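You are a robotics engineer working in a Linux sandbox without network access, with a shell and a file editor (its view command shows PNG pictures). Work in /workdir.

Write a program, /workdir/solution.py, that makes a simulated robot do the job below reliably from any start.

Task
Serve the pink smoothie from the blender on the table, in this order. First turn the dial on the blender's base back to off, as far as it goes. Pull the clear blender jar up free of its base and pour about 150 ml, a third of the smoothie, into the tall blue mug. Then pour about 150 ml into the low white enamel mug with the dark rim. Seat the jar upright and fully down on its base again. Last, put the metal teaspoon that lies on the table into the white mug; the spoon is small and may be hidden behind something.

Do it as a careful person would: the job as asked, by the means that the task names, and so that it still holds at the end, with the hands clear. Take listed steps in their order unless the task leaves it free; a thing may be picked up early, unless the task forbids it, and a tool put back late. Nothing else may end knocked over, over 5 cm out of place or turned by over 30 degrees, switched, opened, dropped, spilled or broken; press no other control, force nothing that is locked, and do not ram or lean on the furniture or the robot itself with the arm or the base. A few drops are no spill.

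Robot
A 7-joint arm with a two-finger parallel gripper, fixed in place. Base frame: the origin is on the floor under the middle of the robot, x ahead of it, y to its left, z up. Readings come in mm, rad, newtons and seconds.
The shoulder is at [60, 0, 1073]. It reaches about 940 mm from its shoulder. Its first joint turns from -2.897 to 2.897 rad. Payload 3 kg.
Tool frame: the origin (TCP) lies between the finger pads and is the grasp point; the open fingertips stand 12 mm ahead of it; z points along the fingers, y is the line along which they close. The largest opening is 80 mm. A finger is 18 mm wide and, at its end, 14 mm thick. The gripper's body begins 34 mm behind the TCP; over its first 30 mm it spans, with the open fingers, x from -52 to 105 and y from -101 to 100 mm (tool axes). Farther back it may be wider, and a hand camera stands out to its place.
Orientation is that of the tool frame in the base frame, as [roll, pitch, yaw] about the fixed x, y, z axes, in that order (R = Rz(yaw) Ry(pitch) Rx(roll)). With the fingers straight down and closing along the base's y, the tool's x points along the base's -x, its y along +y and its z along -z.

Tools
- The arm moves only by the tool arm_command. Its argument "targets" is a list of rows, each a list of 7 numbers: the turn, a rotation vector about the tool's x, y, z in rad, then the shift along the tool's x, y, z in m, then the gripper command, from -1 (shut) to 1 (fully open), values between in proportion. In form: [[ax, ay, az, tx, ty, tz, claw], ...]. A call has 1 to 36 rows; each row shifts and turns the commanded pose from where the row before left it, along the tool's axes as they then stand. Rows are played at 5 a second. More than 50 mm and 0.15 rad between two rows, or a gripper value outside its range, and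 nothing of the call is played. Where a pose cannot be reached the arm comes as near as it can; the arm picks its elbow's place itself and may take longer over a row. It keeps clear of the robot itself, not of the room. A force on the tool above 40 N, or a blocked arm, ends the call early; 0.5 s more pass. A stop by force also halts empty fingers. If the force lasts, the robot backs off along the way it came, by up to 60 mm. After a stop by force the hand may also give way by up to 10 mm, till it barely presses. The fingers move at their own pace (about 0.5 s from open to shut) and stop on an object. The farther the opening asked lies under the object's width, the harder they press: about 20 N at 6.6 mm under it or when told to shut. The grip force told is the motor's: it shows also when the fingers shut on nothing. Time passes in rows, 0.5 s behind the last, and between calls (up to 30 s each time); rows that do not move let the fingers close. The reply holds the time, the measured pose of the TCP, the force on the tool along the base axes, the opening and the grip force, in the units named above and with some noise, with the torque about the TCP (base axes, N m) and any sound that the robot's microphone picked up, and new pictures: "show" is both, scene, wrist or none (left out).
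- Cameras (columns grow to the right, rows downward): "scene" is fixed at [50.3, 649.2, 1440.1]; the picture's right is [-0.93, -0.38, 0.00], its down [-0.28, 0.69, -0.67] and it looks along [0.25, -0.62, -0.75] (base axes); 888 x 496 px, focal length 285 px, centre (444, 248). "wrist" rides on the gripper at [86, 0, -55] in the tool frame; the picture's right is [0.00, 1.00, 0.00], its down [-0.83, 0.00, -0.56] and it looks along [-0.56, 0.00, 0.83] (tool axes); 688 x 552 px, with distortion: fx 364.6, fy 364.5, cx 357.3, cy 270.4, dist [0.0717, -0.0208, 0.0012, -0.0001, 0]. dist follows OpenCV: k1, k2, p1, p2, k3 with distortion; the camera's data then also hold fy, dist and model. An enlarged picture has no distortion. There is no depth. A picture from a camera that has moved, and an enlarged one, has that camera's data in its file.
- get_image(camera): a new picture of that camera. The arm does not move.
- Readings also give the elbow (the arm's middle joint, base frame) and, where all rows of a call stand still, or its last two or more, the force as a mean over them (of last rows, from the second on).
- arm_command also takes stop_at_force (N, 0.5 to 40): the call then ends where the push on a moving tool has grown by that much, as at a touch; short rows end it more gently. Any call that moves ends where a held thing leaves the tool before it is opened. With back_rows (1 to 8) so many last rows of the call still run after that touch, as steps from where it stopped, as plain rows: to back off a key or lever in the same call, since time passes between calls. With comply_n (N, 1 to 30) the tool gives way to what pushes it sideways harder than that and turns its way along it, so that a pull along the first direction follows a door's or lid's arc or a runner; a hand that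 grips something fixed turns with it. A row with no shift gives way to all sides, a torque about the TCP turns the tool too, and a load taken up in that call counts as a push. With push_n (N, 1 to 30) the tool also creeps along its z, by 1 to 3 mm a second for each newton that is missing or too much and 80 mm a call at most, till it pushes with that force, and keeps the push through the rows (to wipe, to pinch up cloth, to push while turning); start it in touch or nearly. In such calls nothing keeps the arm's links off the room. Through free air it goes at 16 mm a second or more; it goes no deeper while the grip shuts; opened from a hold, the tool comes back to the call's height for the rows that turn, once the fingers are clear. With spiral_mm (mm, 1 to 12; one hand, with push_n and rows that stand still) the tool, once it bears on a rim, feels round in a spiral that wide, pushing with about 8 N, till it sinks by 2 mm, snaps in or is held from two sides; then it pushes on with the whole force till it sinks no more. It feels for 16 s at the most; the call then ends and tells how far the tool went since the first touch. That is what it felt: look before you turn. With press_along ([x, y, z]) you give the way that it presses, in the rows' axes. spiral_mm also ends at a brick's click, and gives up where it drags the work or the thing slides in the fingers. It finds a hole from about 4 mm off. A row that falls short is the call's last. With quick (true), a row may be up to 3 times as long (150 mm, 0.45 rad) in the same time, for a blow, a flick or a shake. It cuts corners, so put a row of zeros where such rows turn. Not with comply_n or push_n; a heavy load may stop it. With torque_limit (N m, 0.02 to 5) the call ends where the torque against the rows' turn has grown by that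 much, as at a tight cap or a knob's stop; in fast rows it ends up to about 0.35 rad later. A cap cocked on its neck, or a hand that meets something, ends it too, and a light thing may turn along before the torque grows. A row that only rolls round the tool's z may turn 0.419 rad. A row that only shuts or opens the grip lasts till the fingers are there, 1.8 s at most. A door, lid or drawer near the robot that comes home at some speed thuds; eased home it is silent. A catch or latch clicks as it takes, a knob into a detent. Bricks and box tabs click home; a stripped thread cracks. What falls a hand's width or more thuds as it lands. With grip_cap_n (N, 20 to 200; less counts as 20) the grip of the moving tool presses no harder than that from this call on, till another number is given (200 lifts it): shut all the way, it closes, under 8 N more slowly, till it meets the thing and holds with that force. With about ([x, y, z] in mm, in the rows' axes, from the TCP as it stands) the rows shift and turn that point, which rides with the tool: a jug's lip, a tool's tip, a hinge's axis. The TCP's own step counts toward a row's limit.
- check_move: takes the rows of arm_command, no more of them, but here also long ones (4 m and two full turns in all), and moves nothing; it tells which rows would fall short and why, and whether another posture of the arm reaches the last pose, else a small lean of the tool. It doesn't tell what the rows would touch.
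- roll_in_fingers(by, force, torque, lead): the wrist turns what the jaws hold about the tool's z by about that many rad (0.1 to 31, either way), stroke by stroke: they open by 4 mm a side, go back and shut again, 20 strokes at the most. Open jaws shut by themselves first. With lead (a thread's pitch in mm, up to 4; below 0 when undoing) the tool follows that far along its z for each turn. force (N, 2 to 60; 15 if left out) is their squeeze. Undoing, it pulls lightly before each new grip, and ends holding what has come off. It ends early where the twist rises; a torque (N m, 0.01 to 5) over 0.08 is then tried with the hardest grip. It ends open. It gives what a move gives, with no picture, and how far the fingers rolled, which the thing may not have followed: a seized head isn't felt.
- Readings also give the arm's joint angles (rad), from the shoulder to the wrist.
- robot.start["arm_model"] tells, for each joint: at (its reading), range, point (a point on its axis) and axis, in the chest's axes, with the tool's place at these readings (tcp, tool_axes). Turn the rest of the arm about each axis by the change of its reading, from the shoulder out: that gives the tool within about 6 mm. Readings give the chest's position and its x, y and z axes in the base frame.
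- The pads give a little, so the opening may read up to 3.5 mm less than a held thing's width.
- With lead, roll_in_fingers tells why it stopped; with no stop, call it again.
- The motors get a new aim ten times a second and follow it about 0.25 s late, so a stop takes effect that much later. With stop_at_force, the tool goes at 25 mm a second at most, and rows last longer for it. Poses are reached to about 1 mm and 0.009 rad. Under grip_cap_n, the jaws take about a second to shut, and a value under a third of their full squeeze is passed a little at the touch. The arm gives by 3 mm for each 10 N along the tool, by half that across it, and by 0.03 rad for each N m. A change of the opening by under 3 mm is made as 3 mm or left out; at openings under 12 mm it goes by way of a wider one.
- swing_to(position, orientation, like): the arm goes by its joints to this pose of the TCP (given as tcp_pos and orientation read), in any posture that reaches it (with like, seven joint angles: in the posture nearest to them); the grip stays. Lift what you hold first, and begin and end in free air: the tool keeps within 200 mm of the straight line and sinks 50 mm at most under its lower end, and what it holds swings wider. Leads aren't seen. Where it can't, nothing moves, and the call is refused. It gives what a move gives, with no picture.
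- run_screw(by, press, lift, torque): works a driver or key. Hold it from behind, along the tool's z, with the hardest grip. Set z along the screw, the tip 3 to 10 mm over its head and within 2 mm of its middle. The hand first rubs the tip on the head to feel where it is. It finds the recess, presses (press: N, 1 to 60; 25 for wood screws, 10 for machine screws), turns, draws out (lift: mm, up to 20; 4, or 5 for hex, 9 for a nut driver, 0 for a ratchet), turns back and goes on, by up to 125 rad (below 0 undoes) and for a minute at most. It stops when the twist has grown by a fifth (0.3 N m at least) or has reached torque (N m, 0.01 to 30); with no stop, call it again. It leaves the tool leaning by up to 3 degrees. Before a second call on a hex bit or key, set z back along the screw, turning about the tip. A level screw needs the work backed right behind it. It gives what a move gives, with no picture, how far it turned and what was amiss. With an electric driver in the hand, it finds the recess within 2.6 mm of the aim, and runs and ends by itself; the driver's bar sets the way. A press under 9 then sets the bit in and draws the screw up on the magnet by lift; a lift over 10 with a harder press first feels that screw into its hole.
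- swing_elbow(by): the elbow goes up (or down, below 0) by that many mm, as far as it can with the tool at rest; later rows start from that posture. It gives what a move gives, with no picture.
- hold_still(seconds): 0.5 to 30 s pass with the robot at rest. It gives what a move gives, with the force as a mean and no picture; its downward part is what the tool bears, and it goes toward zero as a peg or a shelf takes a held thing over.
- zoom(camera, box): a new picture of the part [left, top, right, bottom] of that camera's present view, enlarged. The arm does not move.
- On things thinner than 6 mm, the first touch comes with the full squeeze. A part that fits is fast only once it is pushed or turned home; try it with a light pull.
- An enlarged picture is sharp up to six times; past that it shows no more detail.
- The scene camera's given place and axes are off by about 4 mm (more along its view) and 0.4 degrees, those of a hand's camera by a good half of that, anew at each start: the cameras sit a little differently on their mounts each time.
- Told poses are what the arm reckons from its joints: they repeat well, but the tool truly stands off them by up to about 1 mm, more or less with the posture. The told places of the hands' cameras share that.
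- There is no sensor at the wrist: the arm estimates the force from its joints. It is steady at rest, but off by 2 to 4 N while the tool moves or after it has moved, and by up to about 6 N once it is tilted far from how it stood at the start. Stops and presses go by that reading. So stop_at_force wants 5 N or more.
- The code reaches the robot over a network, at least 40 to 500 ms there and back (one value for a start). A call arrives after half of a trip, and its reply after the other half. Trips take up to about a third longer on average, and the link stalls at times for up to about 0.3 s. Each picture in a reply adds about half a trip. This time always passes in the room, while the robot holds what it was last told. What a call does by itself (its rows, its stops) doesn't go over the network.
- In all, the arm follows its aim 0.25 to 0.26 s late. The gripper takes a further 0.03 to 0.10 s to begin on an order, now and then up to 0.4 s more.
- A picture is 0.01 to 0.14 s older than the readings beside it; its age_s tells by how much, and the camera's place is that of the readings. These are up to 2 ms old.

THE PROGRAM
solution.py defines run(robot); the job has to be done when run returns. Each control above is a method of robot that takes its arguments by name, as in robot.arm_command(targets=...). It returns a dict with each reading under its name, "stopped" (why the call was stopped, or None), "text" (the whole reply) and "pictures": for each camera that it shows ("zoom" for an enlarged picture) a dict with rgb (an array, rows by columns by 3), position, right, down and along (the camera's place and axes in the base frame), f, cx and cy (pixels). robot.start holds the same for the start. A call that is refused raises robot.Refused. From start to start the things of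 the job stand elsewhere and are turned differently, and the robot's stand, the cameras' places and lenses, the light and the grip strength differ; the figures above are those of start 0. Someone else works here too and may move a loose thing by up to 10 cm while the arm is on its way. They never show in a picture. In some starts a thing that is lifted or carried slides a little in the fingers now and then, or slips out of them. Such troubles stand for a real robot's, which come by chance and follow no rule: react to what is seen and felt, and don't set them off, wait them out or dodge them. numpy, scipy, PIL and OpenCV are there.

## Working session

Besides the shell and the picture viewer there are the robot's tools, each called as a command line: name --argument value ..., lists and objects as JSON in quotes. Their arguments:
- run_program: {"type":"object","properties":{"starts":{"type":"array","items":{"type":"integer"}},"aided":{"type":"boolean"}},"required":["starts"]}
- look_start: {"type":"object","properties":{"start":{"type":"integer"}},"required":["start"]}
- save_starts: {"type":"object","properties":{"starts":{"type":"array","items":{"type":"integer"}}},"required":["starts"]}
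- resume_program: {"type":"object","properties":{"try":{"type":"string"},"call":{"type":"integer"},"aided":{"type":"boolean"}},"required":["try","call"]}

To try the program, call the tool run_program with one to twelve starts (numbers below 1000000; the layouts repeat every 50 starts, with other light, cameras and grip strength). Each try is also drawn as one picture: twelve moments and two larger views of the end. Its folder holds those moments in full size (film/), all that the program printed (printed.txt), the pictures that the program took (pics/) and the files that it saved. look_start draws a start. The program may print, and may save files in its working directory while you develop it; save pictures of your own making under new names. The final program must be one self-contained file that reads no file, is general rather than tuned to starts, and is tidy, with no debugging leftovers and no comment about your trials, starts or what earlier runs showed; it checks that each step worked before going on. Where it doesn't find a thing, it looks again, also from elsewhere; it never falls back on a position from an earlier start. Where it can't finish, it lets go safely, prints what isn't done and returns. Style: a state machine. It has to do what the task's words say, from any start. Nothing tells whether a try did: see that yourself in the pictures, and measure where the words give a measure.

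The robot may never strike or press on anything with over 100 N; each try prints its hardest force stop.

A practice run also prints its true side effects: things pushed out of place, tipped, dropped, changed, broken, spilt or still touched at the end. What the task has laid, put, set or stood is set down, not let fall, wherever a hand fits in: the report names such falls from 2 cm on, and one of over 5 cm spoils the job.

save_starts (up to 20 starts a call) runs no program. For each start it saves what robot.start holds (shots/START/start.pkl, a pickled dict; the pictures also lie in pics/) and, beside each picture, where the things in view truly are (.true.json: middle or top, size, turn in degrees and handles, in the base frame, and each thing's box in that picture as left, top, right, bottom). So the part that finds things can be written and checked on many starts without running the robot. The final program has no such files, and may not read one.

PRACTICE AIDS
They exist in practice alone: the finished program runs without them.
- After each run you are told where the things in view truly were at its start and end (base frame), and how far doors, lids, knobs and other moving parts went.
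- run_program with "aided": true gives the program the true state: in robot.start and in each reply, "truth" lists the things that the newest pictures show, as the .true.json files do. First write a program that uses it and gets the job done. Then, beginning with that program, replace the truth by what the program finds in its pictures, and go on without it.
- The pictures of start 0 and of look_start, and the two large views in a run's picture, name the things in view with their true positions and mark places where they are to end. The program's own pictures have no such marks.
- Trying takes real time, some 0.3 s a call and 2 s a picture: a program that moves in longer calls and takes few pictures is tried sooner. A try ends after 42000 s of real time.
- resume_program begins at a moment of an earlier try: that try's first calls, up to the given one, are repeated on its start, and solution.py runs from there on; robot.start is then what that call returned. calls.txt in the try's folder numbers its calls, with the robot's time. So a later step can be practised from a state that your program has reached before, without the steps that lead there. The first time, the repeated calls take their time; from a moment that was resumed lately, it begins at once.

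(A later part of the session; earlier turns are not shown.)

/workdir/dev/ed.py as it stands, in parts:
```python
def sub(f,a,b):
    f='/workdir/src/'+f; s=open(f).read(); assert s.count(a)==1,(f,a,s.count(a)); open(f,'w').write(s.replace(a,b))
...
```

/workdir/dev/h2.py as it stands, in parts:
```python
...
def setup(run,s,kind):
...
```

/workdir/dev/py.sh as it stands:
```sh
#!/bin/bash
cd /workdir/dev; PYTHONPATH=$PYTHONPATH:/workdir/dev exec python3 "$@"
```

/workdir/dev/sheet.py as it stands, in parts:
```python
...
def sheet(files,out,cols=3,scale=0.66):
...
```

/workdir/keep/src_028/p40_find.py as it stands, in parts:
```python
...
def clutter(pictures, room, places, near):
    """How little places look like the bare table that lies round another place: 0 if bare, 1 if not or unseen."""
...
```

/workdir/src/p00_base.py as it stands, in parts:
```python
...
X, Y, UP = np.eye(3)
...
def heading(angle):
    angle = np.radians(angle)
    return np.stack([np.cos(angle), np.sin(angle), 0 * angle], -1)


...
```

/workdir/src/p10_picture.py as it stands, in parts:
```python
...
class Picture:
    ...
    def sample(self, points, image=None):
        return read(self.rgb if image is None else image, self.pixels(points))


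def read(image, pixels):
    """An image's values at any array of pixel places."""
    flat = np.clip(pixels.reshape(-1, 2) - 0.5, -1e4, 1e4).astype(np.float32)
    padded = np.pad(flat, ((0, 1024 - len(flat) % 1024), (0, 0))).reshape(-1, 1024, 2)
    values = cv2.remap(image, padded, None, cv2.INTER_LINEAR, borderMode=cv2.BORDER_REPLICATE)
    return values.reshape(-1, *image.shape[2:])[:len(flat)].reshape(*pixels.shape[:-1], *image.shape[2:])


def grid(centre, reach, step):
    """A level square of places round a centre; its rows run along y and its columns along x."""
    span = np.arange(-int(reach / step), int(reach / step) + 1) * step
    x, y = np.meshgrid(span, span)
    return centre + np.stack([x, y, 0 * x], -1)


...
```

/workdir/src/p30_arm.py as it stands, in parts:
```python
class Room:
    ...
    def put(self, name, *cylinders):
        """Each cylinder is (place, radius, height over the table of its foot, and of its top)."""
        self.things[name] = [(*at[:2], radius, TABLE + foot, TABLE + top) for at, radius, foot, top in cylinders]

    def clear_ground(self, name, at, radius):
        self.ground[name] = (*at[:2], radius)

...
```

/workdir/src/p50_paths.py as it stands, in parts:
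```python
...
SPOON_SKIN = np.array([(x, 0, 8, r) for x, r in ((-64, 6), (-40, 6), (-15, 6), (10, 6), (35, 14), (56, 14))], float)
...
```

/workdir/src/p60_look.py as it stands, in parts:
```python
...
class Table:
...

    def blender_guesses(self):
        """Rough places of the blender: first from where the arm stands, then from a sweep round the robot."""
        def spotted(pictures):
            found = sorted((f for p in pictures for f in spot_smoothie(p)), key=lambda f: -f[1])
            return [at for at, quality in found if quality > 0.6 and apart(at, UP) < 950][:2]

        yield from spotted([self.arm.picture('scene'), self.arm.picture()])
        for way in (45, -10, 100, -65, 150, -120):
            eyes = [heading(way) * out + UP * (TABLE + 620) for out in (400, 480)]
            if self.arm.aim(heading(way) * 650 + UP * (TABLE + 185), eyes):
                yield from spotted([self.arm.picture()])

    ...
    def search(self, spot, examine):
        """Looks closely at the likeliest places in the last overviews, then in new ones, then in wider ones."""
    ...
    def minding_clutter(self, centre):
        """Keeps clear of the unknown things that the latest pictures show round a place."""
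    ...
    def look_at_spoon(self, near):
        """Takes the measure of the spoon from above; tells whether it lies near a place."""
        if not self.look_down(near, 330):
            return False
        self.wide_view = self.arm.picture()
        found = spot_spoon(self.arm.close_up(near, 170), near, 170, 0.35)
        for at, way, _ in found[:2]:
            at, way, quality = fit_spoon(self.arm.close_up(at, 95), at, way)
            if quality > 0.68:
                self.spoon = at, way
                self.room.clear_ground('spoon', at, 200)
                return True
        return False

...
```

```bash
cd /workdir; for f in rec.py spy.py nojar.py nopour.py h2.py h4.py h5.py fake.py show.py lg.sh; do echo "=== $f"; cat dev/$f; done; ls runs | tail -8
```

```text
=== rec.py
import pickle,cv2,numpy as np,glob
from sheet import sheet
def recs(s,run='016'): return pickle.load(open(f'/workdir/keep/{run}_{s}.pkl','rb'))
def nums(run): return sorted(int(f.split('_')[-1][:-4]) for f in glob.glob(f'/workdir/keep/{run}_*.pkl'))
def lab(p,t):
    im=p['rgb'][:,:,::-1].copy(); cv2.putText(im,t,(5,30),0,1,(0,255,255),2); return im
def lib():
    g={}; exec(''.join(open(f).read() for f in sorted(glob.glob('/workdir/src/p*.py'))),g); return g
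def rr(run,s):
    out=[]
    with open(glob.glob(f'/workdir/runs/{run:03d}_start{s}/rec.pkl')[0],'rb') as f:
        while True:
            try: r=pickle.load(f)
            except EOFError: break
            r['pic']['rgb']=cv2.imdecode(r['pic']['rgb'],1)[...,::-1].copy(); out.append(r)
    return out
def rs(run): return sorted(int(f.split('start')[-1]) for f in glob.glob(f'/workdir/runs/{run:03d}_start*'))
=== spy.py


# ===== development only =====
import os, sys, time, pickle, traceback
np.set_printoptions(suppress=True, precision=1, linewidth=200)
TRUTH = {}; NOW = {'state': '', 'n': 0, 'job': None}; REC = []
def start_no(): return int(os.getcwd().split('start')[-1])
def true_at(name):
    t = TRUTH.get({'blue': 'tall mug', 'white': 'enamel mug', 'spoon': 'coffee spoon'}[name])
    if t is None: return np.full(3, np.nan)
    c = np.r_[t['centre'][:2], 760.]
    return c if name == 'spoon' else c - heading(t['yaw']) * (t['size'][0] / 2 - (39 if name == 'blue' else 43))
class Spy:
    def __init__(s, robot):
        s._r = robot; s.start = robot.start; s.Refused = robot.Refused; s._t0 = time.time(); s._p = time.process_time()
        for x in robot.start.get('truth') or []: TRUTH[x['name']] = x
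    def __getattr__(s, name):
        def call(**k):
            t = time.time(); cpu = time.process_time() - s._p
            if t - s._t0 > LIMIT: raise TimeoutError('real time guard')
            NOW['n'] += 1
            try: r = getattr(s._r, name)(**k)
            except s.Refused as e:
                print('  #%d REFUSED' % NOW['n'], name, str(e)[:160]); s._p = time.process_time(); raise
            for x in r.get('truth') or []: TRUTH[x['name']] = x
            o = '  #%d %s t%.1f real%.0f cpu%.1f' % (NOW['n'], name, r.get('clock', -1), time.time() - s._t0, cpu)
            if name == 'swing_to': o += ' qerr %.2f' % np.abs(np.array(r['joint angles']) - k['like']).max()
            if name in ('arm_command', 'hold_still'):
                o += ' rows%d p%s F%s w%.1f' % (len(k.get('targets', [])), np.array(r['tcp_pos']), np.array(r['wrist_force']), r['grip_width'])
                o += ''.join(' | ' + l[:110] for l in r['text'].split('\n') if any(w in l for w in ('sound', 'heard', 'short', 'click')))
            if r.get('stopped'): o += ' STOP ' + r['stopped'][:90]
            for cam, p in (r.get('pictures') or {}).items():
                q = dict(p); q['rgb'] = cv2.imencode('.jpg', np.asarray(p['rgb'])[..., ::-1], [1, 96, cv2.IMWRITE_JPEG_SAMPLING_FACTOR, cv2.IMWRITE_JPEG_SAMPLING_FACTOR_444])[1]
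                f = sys._getframe(); who = []
                while f and len(who) < 6: who.append(f.f_code.co_name); f = f.f_back
                job = NOW['job']
                with open('rec.pkl', 'ab') as fh:
                    pickle.dump(dict(n=NOW['n'], state=NOW['state'], who=who[2:], pic=q, truth={t['name']: t for t in r.get('truth') or []},
                                     mount=np.median(job.arm.mount_errors, 0), pose=job.arm.pose, blender=job.table.blender,
                                     mugs={m.name: (m.at, m.handle, m.served) for m in job.table.mugs}, hold=job.jar.hold), fh)
                o += ' ' + '<'.join(who[3:6])
            print(o); s._p = time.process_time()
            return r
        return call
def trace(cls, name, after):
    f = getattr(cls, name)
    def g(self, *a, **k):
        r = f(self, *a, **k)
        try:
            o = after(self, r, *a)
            if not isinstance(o, str): print('   >', name, o)
        except Exception as e: print('   > trace error', name, repr(e))
        return r
    setattr(cls, name, g)
def true_B():
    j = TRUTH['blender jar']; return np.r_[j['centre'][:2], 760] + heading(j['yaw']) * 14.2
def jar_truth():
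    j = TRUTH.get('blender jar', {}); return {k: j.get(k) for k in ('centre', 'yaw', 'tilt', 'handles')}
trace(Table, 'look_at_blender', lambda t, r, *a: (r, a[0], t.blender, t.smoothie, t.knobs, t.jar_way, TRUTH and t.blender is not None and t.blender - true_B()))
trace(Table, 'look_at_mug', lambda t, r, m, near: (r, m.name, near, m.at, m.handle, m.at is not None and m.at - true_at(m.name)))
trace(Table, 'read_dial', lambda t, r: (t.dial_angle, t.dial[0], TRUTH.get('blender dial', {}).get('now')))
trace(Table, 'parking_places', lambda t, r, m, *a: [(g - m.at, l) for g, l in r])
trace(Table, 'look_at_spoon', lambda t, r, near: (r, near, t.spoon, t.spoon and t.spoon[0] - true_at('spoon')))
trace(Jar, 'look', lambda j, r, *a: (j.stands, jar_truth()))
trace(Jar, 'check_hold', lambda j, r: (r, j.hold, j.stance, jar_truth()))
trace(Jar, 'pour_room', lambda j, r, m, *a: (m.name, r.max(), r[0].round() if len(r) == 1 else ''))
def _state(name):
    f = getattr(Job, name)
    def g(self):
        NOW['state'] = name; NOW['job'] = self; print('==', name.upper(), self.arm.state['clock'])
        return f(self)
    setattr(Job, name, g)
LIMIT = 9000
_run = run
def run(robot):
    sys.stdout = open('log.txt', 'w', buffering=1)
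    for st in State:
        if st is not State.END: _state(st.name.lower())
    try: _run(Spy(robot))
    except Exception: traceback.print_exc(file=sys.stdout)
trace(Table, 'spot_mug', lambda t, r, p, m, near, reach, *a: [(round(apart(at, near)), round(q, 2)) for at, q in r] if reach < 20 else '')
trace(Table, 'measure_serving', lambda t, r, m: (m.name, 'reckoned %.0f' % m.served, 'measured', r and round(r), 'left %.0f' % t.smoothie))
trace(Spoon, 'go_over', lambda s, r, place: (place, r and r[3][0] - r[2][0], s.table.spoon, r and np.degrees(np.arccos(-r[2][1][2, 2]))))
trace(Spoon, 'pick', lambda s, r: (r, s.grip, s.arm.width))
trace(Arm, 'touch', lambda a, r, *x: round(r, 1))
trace(Jar, 'tip', lambda j, r, m, *a: (m.name, a, j.stance, m.served))
=== nojar.py
Job.grip_jar = lambda self: State.PICK_SPOON
LIMIT = 2400
metal_in_smoothie = lambda *a: 100 * (TRUTH["coffee spoon"]["centre"][2] > 800)
glimpse_mug = lambda *a: 1
=== nopour.py
def _pour(self, mug):
    start = self.stance; ways = start[3] + np.arange(-70, 101, 5)
    margin = self.pour_room(mug, start, self.arm.joints[None], ways)[0]
    if margin.max() < 5: raise Trouble(f'there is no room to pour into the {mug.name} mug')
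    margin = np.minimum(margin, np.convolve(np.clip(margin, -20, 35), np.ones(3) / 3, 'same'))
    way = ways[np.argmax(margin - 0.05 * np.abs(ways - start[3]))]
    high = np.r_[mug.at[:2], CARRY_HEIGHT, way, 35]
    self.trail.append(high); self.carry([high]); self.check_hold(); mug.served = 150; self.carry_back()
Jar.pour = _pour
Job.check_servings = lambda self: State.GRIP_JAR if self.thirsty else State.PICK_SPOON
metal_in_smoothie = lambda *a: 100 * (TRUTH['coffee spoon']['centre'][2] > 800)
LIMIT = 3600
glimpse_mug = lambda *a: 1
=== h2.py
from fake import *
import sys,os
def boxd(p,c,h,top):
    d=np.abs(p[...,:2]-c)-h; side=np.linalg.norm(np.maximum(d,0),axis=-1)+np.minimum(d.max(-1),0); over=p[...,2]-top
    return np.hypot(np.maximum(side,0),np.maximum(over,0))+np.minimum(np.maximum(side,over),0)
def true_gap(P,B,yaw):
    p=(P-B)@turn(UP,8-yaw).T
    return np.min([boxd(p@turn(UP,-2).T,turn(UP,-2)[:2,:2]@[50,-505],[125,166],78),boxd(p,[175,-75],[63,50],111),boxd(p,[263,-178],[65,50],120),
        to_cylinders(p,[(295,-325,74,0,156),(45,-485,112,0,170),(-5,210,76,0,30)])],0)
def setup(run,s,kind):
    f=f'/workdir/tmp/h_{run}_{s}.pkl'
    if not os.path.exists(f):
        R=[r for r in rr(run,s) if r['pic'].get('dist') is not None or 'look_at_spoon' in r['who']]; pickle.dump(R,open(f,'wb'))
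    R=pickle.load(open(f,'rb'))
    a,room,B,yaw,blue,white,sp=world(s%50)
    t=Table(a); t.blender=B; t.blue,t.white=blue,white; t.mugs=blue,white
    t.dial,t.dial_angle=dial_pose(B,yaw-90),60
    P=lambda r:Picture(r['pic'],mount_error=r['mount'])
    if kind=='park':
        w=[r for r in R if r['state']=='make_room' and 'look_at_mug' in r['who']]
    else: w=[r for r in R if 'look_at_spoon' in r['who'] and r['pic'].get('dist') is not None]
    if not w: return None
    w=w[0]; t.wide_view=P(w); t.views=[P(r) for r in R if 'overviews' in r['who'] and r['n']<w['n']][-3:]
    for m in t.mugs:
        m.at,m.handle=w['mugs'][m.name][:2]; t.note_mug(m)
    t.find_mug=lambda m:None
    return a,room,B,yaw,t,w
def hand_at_dial(a,room,t):
    paths=[dial_path(t.dial,60,sl) for sl in (48,55)]
    with room.without('blue'),room.without('white'):
        _,margin,traces=a.options(paths,NEAR_DIAL,30)
    hand=a.kin.spheres(traces[margin.argmax()])[:,a.kin.hand]
    return np.column_stack([hand.reshape(-1,3),np.tile(a.kin.radii[a.kin.hand],len(hand))])
CASES=[(20,s) for s in (1,11,13,19,2,200,22,3,4,7)]+[(22,s) for s in (0,13,15,16,23,25,28,32,9)]+[(28,s) for s in (2006,2010,2014,2017,2021,2024,2026,2029,2030,2031)]
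if __name__=='__main__':
  worst=[]
  for run,s in CASES:
    w=setup(run,s,'park')
    if w is None: continue
    a,room,B,yaw,t,rec=w; m=t.blue; hand=hand_at_dial(a,room,t)
    G=t.parking_places(m,hand); o=''
    sp=[r for r in pickle.load(open(f'/workdir/tmp/h_{run}_{s}.pkl','rb')) if 'coffee spoon' in r['truth']][0]['truth']['coffee spoon']
    SP=np.r_[sp['centre'][:2],760]+SPOON_SKIN[:,:3]@turn(UP,-sp['yaw'])
    for k,(g,lift) in enumerate(G[:3]):
        way=m.at+np.linspace(0.2,1,9)[:,None]*(g-m.at)+UP*60
        gap=min((true_gap(way,B,yaw)-39).min(),(true_gap(way+heading(m.handle if m.handle is not None else load(s%50)[1]["tall mug"]["yaw"])*68,B,yaw)-10).min())
        edge=((g-B)@turn(UP,8-yaw).T)[0]+290-39
        o+=' | d%3.0f gap%4.0f edge%4.0f sp%4.0f l%d'%(apart(g,m.at),gap,edge,(apart(SP,g)-SPOON_SKIN[:,3]).min()-39,lift)
        if k==0: worst.append(gap)
    print(run,'%4d'%s,'%2d'%len(G),o)
  print(np.sort(worst).round())
=== h4.py
from h2 import *
def disc(r): return cv2.getStructuringElement(cv2.MORPH_ELLIPSE,(int(r)*2+1,)*2)
def standing(pictures, room, places, near, lo=0.02, hi=0.045, close=5):
    total, views = np.zeros(places.shape[:-1]),np.full(places.shape[:-1], 0.01)
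    for picture in pictures:
        light = picture.blurred(1.2).mean(-1) + 12
        edges = cv2.dilate(np.hypot(*np.gradient(light)).astype(np.float32), None)
        around = near + circle(48) * np.array([70, 100, 130])[:, None, None]
        around = around[picture.shows(around)]
        if len(around) > 40:
            feet = picture.eye + (places - picture.eye) * (picture.eye[2] - TABLE) / (picture.eye[2] - places[..., 2:])
            bare=np.percentile(picture.sample(around, light), 65)
            odd = ramp(picture.sample(feet, edges)/bare, lo, hi)*(picture.sample(feet,light)>0.45*bare)
            seen = picture.shows(feet) & room.in_sight(picture.eye, feet, margin=6)
            odd = cv2.morphologyEx((odd*seen).astype(np.float32), cv2.MORPH_CLOSE, disc(close))
            total, views = total + odd * seen, views + seen
    return total / views, views
SP=[(r,s) for r in (20,22,28) for s in rs(r)]
if __name__=='__main__':
  ims=[]; H=float(sys.argv[1]); lo,hi,cl,th,op=map(float,sys.argv[2:7]); kind=sys.argv[8]
  for run,s in (CASES if kind=='park' else SP)[int(sys.argv[7])::2]:
    w=setup(run,s,kind)
    if w is None: continue
    a,room,B,yaw,t,rec=w; m=t.blue
    c=m.at if kind=='park' else np.r_[rec['truth']['coffee spoon']['centre'][:2],760]
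    Rm=turn(UP,yaw-8); places=c+(grid(np.array([0,0,H]),280,4))@Rm.T
    o,v=standing(t.views+[t.wide_view],room,places,c,lo,hi,cl)
    im=np.dstack([o*255]*3).astype(np.uint8); im[v<0.5]=(90,40,40)
    mask=cv2.morphologyEx((o>th).astype(np.uint8),cv2.MORPH_OPEN,disc(op)); im[mask>0]=(0,200,0)
    im=cv2.resize(im,None,fx=3,fy=3,interpolation=cv2.INTER_NEAREST)
    g=cv2.resize(true_gap(places*[1,1,0]+UP*820,B,yaw).astype(np.float32),None,fx=3,fy=3)
    im[np.abs(g)<1.0]=(0,0,255); im=im[::-1].copy()
    cv2.putText(im,f'{run}/{s}',(5,20),0,0.7,(0,255,255),2); ims.append(im)
  sheet(ims,'../tmp/a.jpg',6,0.7)
=== h5.py
from h2 import *
def hand_gap(path,B,yaw):
    return min((true_gap(p+HAND_SKIN[:,:3]@R.T,B,yaw)-HAND_SKIN[:,3]).min() for p,R in path)
class Stop(Exception): pass
def attempt(a,t,S,B,yaw,at,way):
    o=''
    for k in range(8):
        t.spoon=at,way; a.room.clear_ground('spoon',at,200)
        def stop(*x,**k): raise Stop
        a.follow=stop; a.grip=stop
        try:
            S.pick()
        except Stop: return o+'ok(%.0f)'%hand_gap(S.path,B,yaw)
        with t.minding_clutter(at):
            for place in (SPOON_BOWL,0,-25,-50):
                p=S.go_over(place)
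                if p: break
            else: return o+'FAIL'
        o+='drag%d(%.0f,%.0f;%.0f)>'%(place,apart(p[2][0],p[3][0]),t.spoon[1]-way,hand_gap(p,B,yaw)); at,way=t.spoon
    return o+'LOOP'
rng=np.random.default_rng(0)
for c in sys.argv[2:]:
    run,s=map(int,c.split(':'))
    a,room,B,yaw,t,rec=setup(run,s,'spoon'); a.travel=lambda q:True
    sp=rec['truth']['coffee spoon']; at=np.r_[sp['centre'][:2],760.]; way=sp['yaw']; t0=time.time()
    S=Spoon(t); res=[attempt(a,t,S,B,yaw,at,way)]
    for k in range(int(sys.argv[1])):
        while True:
            a2=at+heading(rng.uniform(0,360))*rng.uniform(40,100); w2=way+rng.uniform(-30,30); P=a2+SPOON_SKIN[:,:3]@turn(UP,-w2)
            if (room.to_things(P)-SPOON_SKIN[:,3]).min()>-3 and ((P-B)@turn(UP,8-yaw).T)[:,0].min()>-285 and true_gap(P,B,yaw).min()>10: break
        res.append(str(((a2-B)@turn(UP,8-yaw).T)[:2].round())+attempt(a,t,S,B,yaw,a2,w2))
    print(s,*res,'%.0fs'%(time.time()-t0),sep='\n   ',flush=True)
=== fake.py
from rec import *
from data import *
import time
globals().update(lib())
np.set_printoptions(suppress=True,precision=1,linewidth=200)
class Fake:
    class Refused(Exception): pass
    def __init__(s,d): s.start=d
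def world(s):
    d,th=load(s); L=true_places(th)
    if L['blue'] is None or L['white'] is None or L['spoon'] is None: return None
    room=Room(); a=Arm(Fake(d),room); B=L['B']; yaw=L['yaw']
    room.put('blender',*[(B+heading(yaw+45+k)*50,48,0,62) for k in (0,90,180,270)],(B,83,0,85),(B,72,0,108),(B,65,0,156),(B+heading(yaw-90)*86,20,40,82)); room.put('jar',(B,66,135,300),(B,75,300,358),(B+heading(yaw+150)*90,25,180,340)); room.clear_ground('blender',B,95)
    room.clear_ground('dial',B+heading(yaw-90)*150,110); room.clear_ground('handle',B+heading(yaw+150)*400,300)
    blue=Mug('blue',125,39,34.3,5,10,L['blue'],th['tall mug']['yaw']); white=Mug('white',80,43,39,3,12.6,L['white'],th['enamel mug']['yaw'])
    for m in (blue,white): put(room,m)
    return a,room,B,yaw,blue,white,L['spoon']
def put(room,m):
    room.put(m.name,(m.at,m.radius+1,0,m.height),(m.at+heading(m.handle)*58,20,0,m.height-10)); room.clear_ground(m.name,m.at,90)
=== show.py
# show.py run cols scale start:n,n,n ...
from rec import *
import sys
run,cols,sc=int(sys.argv[1]),int(sys.argv[2]),float(sys.argv[3]); ims=[]
for a in sys.argv[4:]:
    s,ns=a.split(':'); R=rr(run,s)
    for n in ns.split(','):
        ims+=[lab(r['pic'],f"{s}#{r['n']}") for r in R if (n.isdigit() and r['n']==int(n)) or n in r['who']]
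sheet(ims,'../tmp/a.jpg',cols,sc)
=== lg.sh
#!/bin/bash
# lg.sh run start [width] : log without the plain calls
grep -v -E '^  #[0-9]+ (swing_to|get_image|zoom|arm_command|hold_still)[^|]*$' /workdir/runs/$(printf %03d $1)_start$2/log.txt | sed -e 's/np.float64(\([-0-9]*\.[0-9]\)[0-9]*)/\1/g' -e 's/array(\(\[[^]]*\]\))/\1/g' -e 's/,  */, /g' -e 's/\[  */[/g' -e 's/, 760\. *\]/]/g' | cut -c1-${3:-170}
029_start3007
029_start3013
029_start3014
029_start3015
029_start3022
029_start3033
029_start3034
029_start3035
```

```bash
cd /workdir; dev/lg.sh 29 3007 | sed -n '/PICK_SPOON/,$p' | head -24; echo; dev/lg.sh 29 3035 | sed -n '/PICK_SPOON/,$p' | head -24
```

```text
== PICK_SPOON 100.9
   > look_at_spoon (True, [440.1, -212.9], ([438.5, -214.4], 186.7), [0.5, -1.4, 0. ])
   > pick (False, None, 30.5)
== DRAG_SPOON 128.3
   > go_over (46.5, None, ([438.5, -214.4], 186.7), None)
   > go_over (0, None, ([438.5, -214.4], 186.7), None)
   > go_over (-25, None, ([438.5, -214.4], 186.7), None)
   > go_over (-50, None, ([438.5, -214.4], 186.7), None)
DRAG_SPOON: there is no room to take the spoon
== PICK_SPOON 128.3
   > look_at_spoon (True, [438.5, -214.4], ([438.6, -214.3], 186.6), [0.6, -1.3, 0. ])
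   > pick (False, None, 30.5)
== DRAG_SPOON 160.7
   > go_over (46.5, None, ([438.6, -214.3], 186.6), None)
   > go_over (0, None, ([438.6, -214.3], 186.6), None)
   > go_over (-25, None, ([438.6, -214.3], 186.6), None)
   > go_over (-50, None, ([438.6, -214.3], 186.6), None)
DRAG_SPOON: there is no room to take the spoon
== PICK_SPOON 160.7
   > look_at_spoon (True, [438.6, -214.3], ([438.6, -214.2], 186.6), [0.6, -1.2, 0. ])
   > pick (False, None, 30.5)
== DRAG_SPOON 192.6
   > go_over (46.5, None, ([438.6, -214.2], 186.6), None)
   > go_over (0, None, ([438.6, -214.2], 186.6), None)

== PICK_SPOON 132.5
   > look_at_spoon (True, [238.1, 243.8], ([233.5, 245.9], 271.6), [-0.5, -0.1, 0. ])
   > pick (False, None, 30.4)
== DRAG_SPOON 164.4
   > go_over (46.5, None, ([233.5, 245.9], 271.6), None)
   > go_over (0, None, ([233.5, 245.9], 271.6), None)
   > go_over (-25, None, ([233.5, 245.9], 271.6), None)
   > go_over (-50, None, ([233.5, 245.9], 271.6), None)
DRAG_SPOON: there is no room to take the spoon
== PICK_SPOON 164.4
   > look_at_spoon (True, [233.5, 245.9], ([233.7, 245.8], 271.6), [-0.3, -0.2, 0. ])
   > pick (False, None, 30.4)
== DRAG_SPOON 196.8
   > go_over (46.5, None, ([233.7, 245.8], 271.6), None)
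   > go_over (0, None, ([233.7, 245.8], 271.6), None)
   > go_over (-25, None, ([233.7, 245.8], 271.6), None)
   > go_over (-50, None, ([233.7, 245.8], 271.6), None)
DRAG_SPOON: there is no room to take the spoon
== PICK_SPOON 196.8
   > look_at_spoon (True, [233.7, 245.8], ([233.6, 245.8], 271.7), [-0.4, -0.2, 0. ])
   > pick (False, None, 30.4)
== DRAG_SPOON 228.9
   > go_over (46.5, None, ([233.6, 245.8], 271.7), None)
   > go_over (0, None, ([233.6, 245.8], 271.7), None)
```

```bash
cd /workdir; cat > dev/h7.py <<'E'
from h2 import *
ims=[]
for c in sys.argv[1:]:
    run,s=map(int,c.split(':'))
    a,room,B,yaw,t,rec=setup(run,s,'spoon')
    sp=rec['truth']['coffee spoon']; at=np.r_[sp['centre'][:2],760.]; t.spoon=at,sp['yaw']
    places=grid(at+UP*60,320,4)
    with t.minding_clutter(at): d=room.clutter(places)
    top=t.wide_view.sample(grid(at,320,1))[...,::-1].clip(0,255).astype(np.uint8)
    d=cv2.resize(d,top.shape[:2]); top[np.abs(d-10)<1.5]=(0,0,255); top[np.abs(d)<1]=(0,255,255)
    top=top[::-1].copy(); cv2.putText(top,c,(5,20),0,0.7,(0,255,255),2); ims.append(top)
sheet(ims,'../tmp/a.jpg',4,0.6)
E
dev/py.sh h7.py 29:3007 29:3035 29:3015 29:3034 29:3003 29:3022 29:2030 29:3013
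```

```text
(no output)
```

View /workdir/tmp/a.jpg

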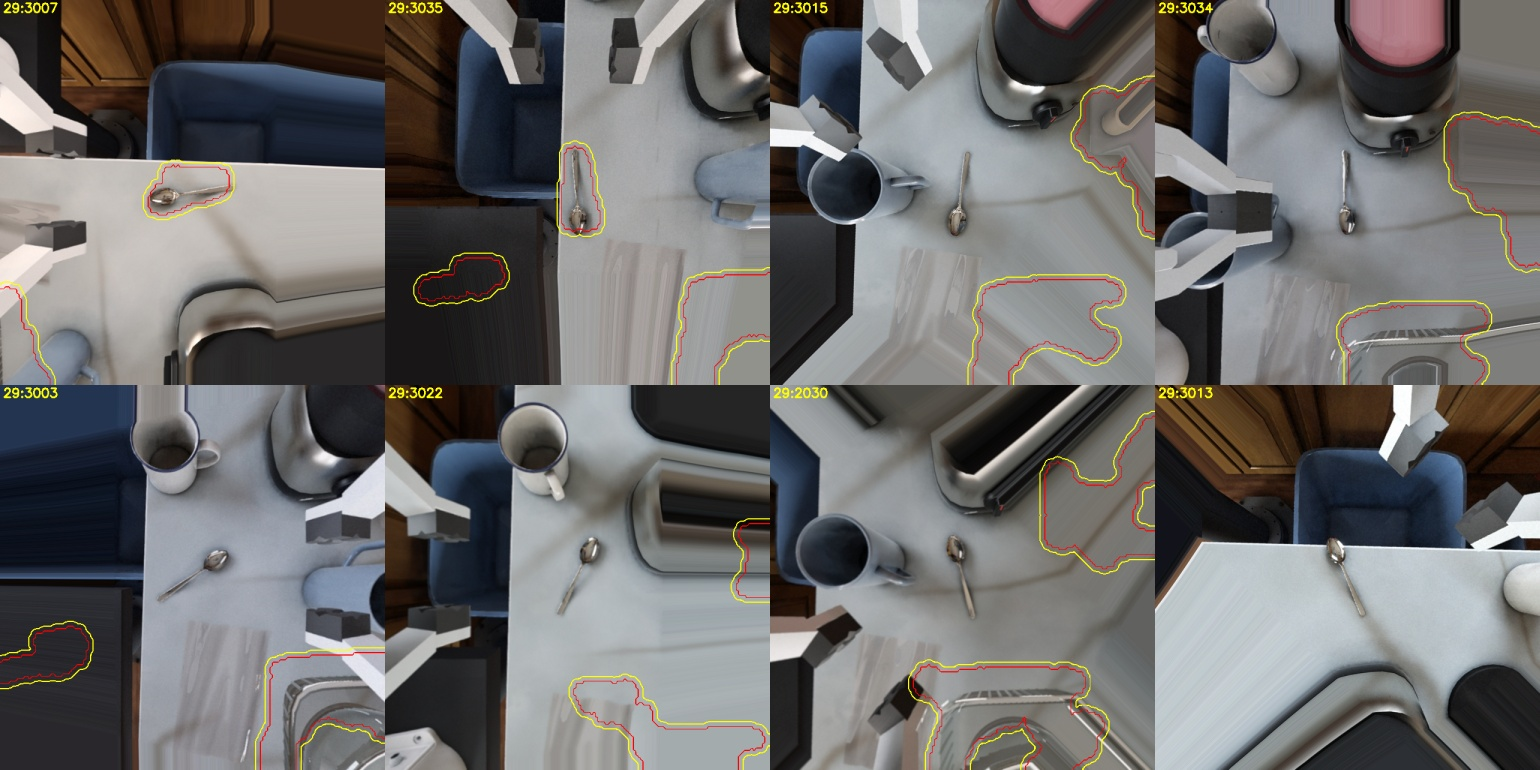

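```bash
cd /workdir; cat > dev/h8.py <<'E'
import glob,re,sys
for f in sorted(glob.glob('/workdir/runs/0[2-9]*_start*/log.txt')):
    L=open(f).read().split('\n')
    for i,l in enumerate(L):
        m=re.search(r'> pick \(True, (\(.*?\)), ([\d.]+)',l)
        if m:
            ws=[re.search(r' w([-\d.]+)',x).group(1) for x in L[i-4:i] if ' w' in x and 'arm_command' in x][-3:]
            after=[];sw=0
            for x in L[i+1:]:
                if x.startswith('== CHECK') or x.startswith('== PICK'): break
                sw+='swing_to' in x
                k=re.search(r' w([-\d.]+)',x) if 'arm_command' in x else None
                if k: after.append(k.group(1))
            print(f.split('/')[-2],m.group(1),ws,'swings',sw,after[:3])
E
dev/py.sh h8.py | sort -k2,2 -k3,3n
```

```text
022_start0 (-20, 16, -1) ['6.4', '6.4', '6.4'] swings 3 ['6.4', '6.4', '28.2']
022_start13 (-35, 8, 1) ['7.2', '7.2', '7.2'] swings 3 ['7.2', '7.2', '28.2']
022_start16 (-35, 8, 1) ['7.2', '7.2', '7.2'] swings 4 ['7.2', '7.2', '28.2']
022_start25 (-35, 8, 1) ['7.0', '7.0', '7.0'] swings 4 ['7.0', '7.0', '27.8']
022_start27 (-35, 8, 1) ['7.2', '7.2', '7.2'] swings 8 ['7.2', '7.2', '28.1']
022_start34 (-35, 8, 1) ['7.0', '7.0', '7.0'] swings 4 ['6.5', '6.5', '27.5']
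028_start2006 (-35, 8, 1) ['7.3', '7.3', '7.3'] swings 2 ['7.3', '7.3', '28.1']
028_start2018 (-35, 8, 1) ['7.2', '7.2', '7.2'] swings 6 ['7.2', '7.2', '28.0']
029_start3013 (-35, 8, 1) ['7.1', '7.1', '7.1'] swings 3 ['7.1', '7.1', '28.2']
022_start20 (-35, 16, 1) ['7.1', '7.1', '7.1'] swings 3 ['6.8', '6.8', '27.5']
022_start23 (-35, 16, 1) ['6.6', '6.6', '6.6'] swings 2 ['6.6', '6.6', '27.7']
022_start28 (-35, 16, -1) ['7.0', '7.0', '7.0'] swings 3 ['7.0', '7.0', '28.1']
022_start32 (-35, 16, 1) ['7.2', '7.2', '7.2'] swings 4 ['7.2', '7.2', '28.2']
022_start9 (-35, 16, -1) ['7.1', '7.1', '7.1'] swings 2 ['7.1', '7.1', '28.3']
028_start2008 (-35, 16, 1) ['7.0', '7.0', '7.0'] swings 3 ['7.0', '7.0', '28.1']
028_start2017 (-35, 16, 1) ['7.3', '7.0', '7.0'] swings 4 ['7.0', '7.0', '27.9']
028_start2024 (-35, 16, 1) ['7.0', '7.0', '7.0'] swings 5 ['7.0', '6.8', '27.8']
028_start2026 (-35, 16, -1) ['6.7', '6.7', '6.7'] swings 3 ['6.4', '6.4', '27.4']
028_start2031 (-35, 16, -1) ['7.0', '7.0', '7.0'] swings 3 ['7.0', '7.0', '28.1']
029_start2029 (-35, 16, -1) ['7.0', '7.0', '7.0'] swings 5 ['7.0', '7.0', '7.0']
029_start3003 (-35, 16, -1) ['7.0', '7.0', '7.0'] swings 6 ['7.0', '7.0', '28.2']
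029_start3022 (-35, 16, -1) ['7.0', '7.0', '7.0'] swings 5 ['7.0', '7.0', '7.0']
028_start2021 (-50, 0, -1) ['8.2', '8.2', '8.2'] swings 2 ['8.2', '8.2', '28.2']
029_start3004 (-50, 0, -1) ['8.1', '8.1', '8.1'] swings 5 ['8.1', '8.1', '8.1']
022_start15 (-50, 8, 1) ['8.4', '8.4', '8.4'] swings 7 ['8.4', '8.4', '28.3']
028_start2014 (-50, 8, -1) ['8.0', '8.0', '8.4'] swings 3 ['8.4', '8.0', '28.1']
029_start2030 (-50, 8, 1) ['8.1', '8.1', '8.1'] swings 6 ['8.1', '8.1', '28.1']
029_start3014 (-50, 8, -1) ['8.2', '8.2', '8.2'] swings 5 ['8.2', '8.2', '8.2']
029_start3015 (-50, 8, 1) ['8.2', '8.0', '8.0'] swings 2 ['28.0']
029_start3034 (-50, 8, 1) ['7.8', '1.9', '1.9'] swings 9 ['28.1']
028_start2010 (-50, 16, -1) ['8.0', '8.0', '8.0'] swings 2 ['8.0', '8.0', '28.0']
029_start3033 (-50, 16, 1) ['8.1', '8.1', '8.1'] swings 3 ['8.1', '8.1', '28.1']
```

```bash
cd /workdir; sed -n '/== PICK_SPOON/,$p' runs/029_start3034/log.txt | cut -c1-170 | head -75
```

```text
== PICK_SPOON 60.0
  #31 swing_to t88.0 real259 cpu24.6 qerr 0.02
  #32 get_image t-1.0 real263 cpu0.0 look_at_spoon<g<<genexpr>
  #33 zoom t-1.0 real265 cpu0.0 look_at_spoon<g<<genexpr>
  #34 zoom t-1.0 real274 cpu1.3 look_at_spoon<g<<genexpr>
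   > look_at_spoon (True, array([472. , 269.5, 760. ]), (array([410.2, 300.9, 760. ]), np.float64(270.69817086547994)), array([-1.8, -1.1,  0. ]))
   > pick (False, None, 0.0)
== DRAG_SPOON 88.0
  #35 swing_to t110.9 real348 cpu17.9 qerr 0.01
  #36 swing_to t113.0 real354 cpu0.0 qerr 0.02
  #37 swing_to t116.0 real362 cpu0.0 qerr 0.06
   > go_over (46.5, array([-38.4, -59.1,   0. ]), (array([397. , 232.8, 760. ]), np.float64(235.69817086547994)), np.float64(25.000000000000018))
  #38 arm_command t117.3 real365 cpu0.0 rows2 p[408.6 256.8 887.7] F[ 0.6  0.9 -0.3] w0.0
  #39 arm_command t121.8 real377 cpu0.0 rows4 p[408.4 257.3 794.3] F[0.7 1.2 0. ] w0.0
  #40 arm_command t125.0 real386 cpu0.0 rows11 p[409.1 256.6 781.9] F[ 1.3 -0.3  0.7] w0.0 STOP stopped in row 11: the force on the tool changed by as much as was asked; 
   > touch 4.3
  #41 arm_command t126.0 real389 cpu0.0 rows1 p[408.4 256.5 781.6] F[ 1.4 -0.7  1. ] w0.0
  #42 arm_command t129.8 real399 cpu0.0 rows9 p[370.7 197.9 781.3] F[1.1 3.4 6.8] w0.0
  #43 arm_command t131.8 real405 cpu0.0 rows6 p[370.2 197.1 888.5] F[-0.5  0.3 -0.5] w0.0
== PICK_SPOON 131.8
  #44 swing_to t134.1 real413 cpu0.3 qerr 0.05
  #45 get_image t-1.0 real415 cpu0.0 look_at_spoon<g<find_spoon
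  #46 zoom t-1.0 real417 cpu0.0 look_at_spoon<g<find_spoon
  #47 zoom t-1.0 real428 cpu1.3 look_at_spoon<g<find_spoon
   > look_at_spoon (True, array([397. , 232.8, 760. ]), (array([397.5, 236.1, 760. ]), np.float64(243.9222486694283)), array([ 1.5, -0.9,  0. ]))
   > pick (False, None, 0.0)
== DRAG_SPOON 134.1
   > go_over (46.5, None, (array([397.5, 236.1, 760. ]), np.float64(243.9222486694283)), None)
  #48 swing_to t157.6 real526 cpu18.7 qerr 0.03
   > go_over (0, array([ 20., -20.,   0.]), (array([417.5, 216.1, 760. ]), np.float64(243.9222486694283)), np.float64(24.99999999999999))
  #49 arm_command t158.8 real530 cpu0.0 rows2 p[396.2 239.3 888. ] F[0.1 0.1 0.6] w0.0
  #50 arm_command t163.4 real542 cpu0.0 rows4 p[395.6 239.1 794.4] F[2.1 0.4 0.3] w0.0
  #51 arm_command t165.6 real547 cpu0.0 rows11 p[395.6 238.1 787. ] F[-0.2  0.6  1.6] w0.0 STOP stopped in row 7: the force on the tool changed by as much as was asked; t
   > touch 9.3
  #52 arm_command t166.6 real550 cpu0.0 rows1 p[395.4 239.  786.7] F[0.1 0.1 2.9] w0.0
  #53 arm_command t168.7 real558 cpu0.0 rows1 p[415.5 219.9 786.5] F[-3.4  3.6  8.4] w0.0
  #54 arm_command t170.8 real566 cpu0.0 rows6 p[417.  218.  893.9] F[ 1.4 -0.2  0.2] w0.0
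== PICK_SPOON 170.8
  #55 swing_to t173.0 real572 cpu0.3 qerr 0.03
  #56 get_image t-1.0 real574 cpu0.0 look_at_spoon<g<find_spoon
  #57 zoom t-1.0 real576 cpu0.0 look_at_spoon<g<find_spoon
  #58 zoom t-1.0 real585 cpu1.2 look_at_spoon<g<find_spoon
   > look_at_spoon (True, array([417.5, 216.1, 760. ]), (array([416.1, 216.6, 760. ]), np.float64(244.63825362280852)), array([ 1.1, -1.4,  0. ]))
  #59 swing_to t183.3 real619 cpu5.3 qerr 0.10
  #60 swing_to t185.5 real624 cpu0.0 qerr 0.05
  #61 arm_command t191.2 real640 cpu0.0 rows4 p[437.6 262.8 803.2] F[ 0.9 -0.1 -0.8] w30.0
  #62 arm_command t193.0 real644 cpu0.0 rows1 p[438.3 263.  778.2] F[0.9 0.4 0.4] w30.0
  #63 arm_command t194.7 real649 cpu0.0 rows4 p[438.1 264.  774. ] F[ 0.7 -0.3  0.4] w30.0
   > touch 1.1
  #64 arm_command t195.7 real651 cpu0.0 rows1 p[438.  264.1 773.6] F[ 1.3 -0.4  0.4] w30.0
  #65 arm_command t197.2 real658 cpu0.0 rows2 p[438.9 263.9 776.2] F[0.  0.5 5.5] w1.9
  #66 arm_command t198.8 real663 cpu0.0 rows4 p[437.4 263.3 800.7] F[-0.3  0.4 -0.8] w1.9
  #67 arm_command t200.2 real668 cpu0.0 rows7 p[437.5 262.8 854.9] F[ 1.5  1.1 -0.8] w0.0 STOP stopped in row 4: the held thing left the tool; the commanded pose is now t
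  #68 arm_command t202.3 real673 cpu0.0 rows6 p[438.  263.4 923. ] F[-0.1  0.6 -0.8] w0.0
PICK_SPOON: stopped in row 4: the held thing left the tool; the commanded pose is now the measured one
== PICK_SPOON 202.3
  #69 swing_to t204.7 real681 cpu0.3 qerr 0.01
  #70 get_image t-1.0 real683 cpu0.0 look_at_spoon<g<find_spoon
  #71 zoom t-1.0 real685 cpu0.0 look_at_spoon<g<find_spoon
  #72 zoom t-1.0 real696 cpu1.3 look_at_spoon<g<find_spoon
   > look_at_spoon (True, array([416.1, 216.6, 760. ]), (array([408.4, 230.7, 760. ]), np.float64(238.33725442295457)), array([0.4, 0.7, 0. ]))
  #73 swing_to t215.0 real741 cpu5.4 qerr 0.02
  #74 arm_command t220.6 real754 cpu0.0 rows5 p[434.8 273.8 803.1] F[0.4 0.5 0.1] w30.0
  #75 arm_command t222.5 real759 cpu0.0 rows1 p[435.3 275.  778.3] F[0.3 0.5 0.4] w30.0
  #76 arm_command t224.1 real764 cpu0.0 rows4 p[435.8 274.8 773.6] F[-0.2  0.1  1.4] w30.0
   > touch 0.5
  #77 arm_command t225.2 real766 cpu0.0 rows1 p[435.8 274.9 773.6] F[-0.3  0.1  1.3] w30.0
  #78 arm_command t226.6 real770 cpu0.0 rows2 p[435.8 275.1 773.7] F[1.2 0.5 1.1] w7.8
  #79 arm_command t228.4 real776 cpu0.0 rows4 p[436.1 273.9 802.9] F[-0.2 -0.4 -1.3] w1.9
  #80 arm_command t230.7 real783 cpu0.0 rows7 p[435.6 274.4 923.3] F[-0.2  0.2 -0.4] w1.9
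   > pick (True, (-50, 8, 1), 1.9)
== PLACE_SPOON 230.7
   > look_at_mug (False, 'white', array([292.1, 504. , 760. ]), array([292.1, 504. , 760. ]), np.float64(175.0), array([-0.8,  1.4,  0. ]))
   > look_at_mug (False, 'white', array([293.9, 503.4, 760. ]), array([292.1, 504. , 760. ]), np.float64(175.0), array([-0.8,  1.4,  0. ]))
  #81 swing_to t241.2 real844 cpu8.1 qerr 0.01
```

```bash
cd /workdir; cat dev/ed.py dev/py.sh dev/mk.sh; dev/py.sh - <<'E'
from ed import *
# the spoon as a known low thing; clutter can be disregarded
sub('p60_look.py','''    def blender_guesses(self):''','''    def note_spoon(self, at, way):
        self.spoon = at, way
        self.room.put('spoon', *[(at + heading(way) * x, radius + 6, 0, 12) for x, *_, radius in SPOON_SKIN])
        self.room.clear_ground('spoon', at, 200)

    def blender_guesses(self):''')
sub('p60_look.py','''                self.spoon = at, way
                self.room.clear_ground('spoon', at, 200)
''','''                self.note_spoon(at, way)
''')
E
grep -n "litter_map\|minding_clutter\|to_things\|FLAT" src/*.py | cut -c1-190
```

```text
def sub(f,a,b):
    f='/workdir/src/'+f; s=open(f).read(); assert s.count(a)==1,(f,a,s.count(a)); open(f,'w').write(s.replace(a,b))
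def cut(f,a,b,new):
    f='/workdir/src/'+f; s=open(f).read(); i=s.index(a); j=s.index(b,i) if b else len(s); open(f,'w').write(s[:i]+new+s[j:])
#!/bin/bash
cd /workdir/dev; PYTHONPATH=$PYTHONPATH:/workdir/dev exec python3 "$@"
#!/bin/bash
# mk.sh [extra files] -> solution.py
cd /workdir; cat src/p*.py "$@" > solution.py; python3 -m pyflakes solution.py 2>/dev/null; python3 -c "import ast;ast.parse(open('solution.py').read())"
src/p30_arm.py:35:    def to_things(self, points, ignore=()):
src/p30_arm.py:44:        return np.minimum(np.minimum(height - flat, bank), self.to_things(points, ignore))
src/p30_arm.py:47:        return np.all([self.to_things(targets + share * (eye - targets), ignore) > margin
src/p60_look.py:187:    def litter_map(self, centre, radius, own_parts):
src/p60_look.py:195:    def minding_clutter(self, centre):
src/p60_look.py:211:        on_way = self.litter_map(mug.at, 48, self.room.things[mug.name][:1])(ways)
src/p60_look.py:215:        with self.minding_clutter(mug.at), self.room.without(mug.name):
src/p60_look.py:216:            free = np.min([self.room.to_things(ways - mug.at + [x, y, TABLE + 50]) - r for x, y, r, *_ in parts], (0, 1))
src/p75_spoon.py:5:FLAT = 'flat things',
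src/p75_spoon.py:37:        with self.table.minding_clutter(at):
src/p75_spoon.py:38:            choice = arm.go_to_start(paths, costs, FLAT, need=5, tries=24)
src/p75_spoon.py:72:        gaps = self.room.to_things(swath) - SPOON_SKIN[:, 3]
src/p75_spoon.py:74:        odd = self.table.litter_map(spot, 20, [(*at[:2], 17, TABLE, TABLE + 20) for at in swath[0, 0]])(swath)
src/p75_spoon.py:76:        room = np.max([(self.room.to_things(placed(hand, 1)) - hand[:, 3]).min(1) for hand in hands], 0)
src/p75_spoon.py:85:        return self.arm.options([spoon_pick_path(at, way, grip) for grip in self.grips], FLAT, 6)[1].max() > 10
src/p75_spoon.py:93:        margin = arm.options([spoon_drag_path(spot, 0 * UP, 0, *hand)[:3] for hand in hands], FLAT, 6)[1]
src/p75_spoon.py:97:        choice = arm.go_to_start(paths, [drag[2] / 20 for drag, _ in plans], FLAT, need=5)
src/p75_spoon.py:108:        with self.table.minding_clutter(self.table.spoon[0]):
src/p75_spoon.py:144:        if self.held and self.arm.go_to_start([self.path], ignore=FLAT, need=-20, tries=40) is not None:
```

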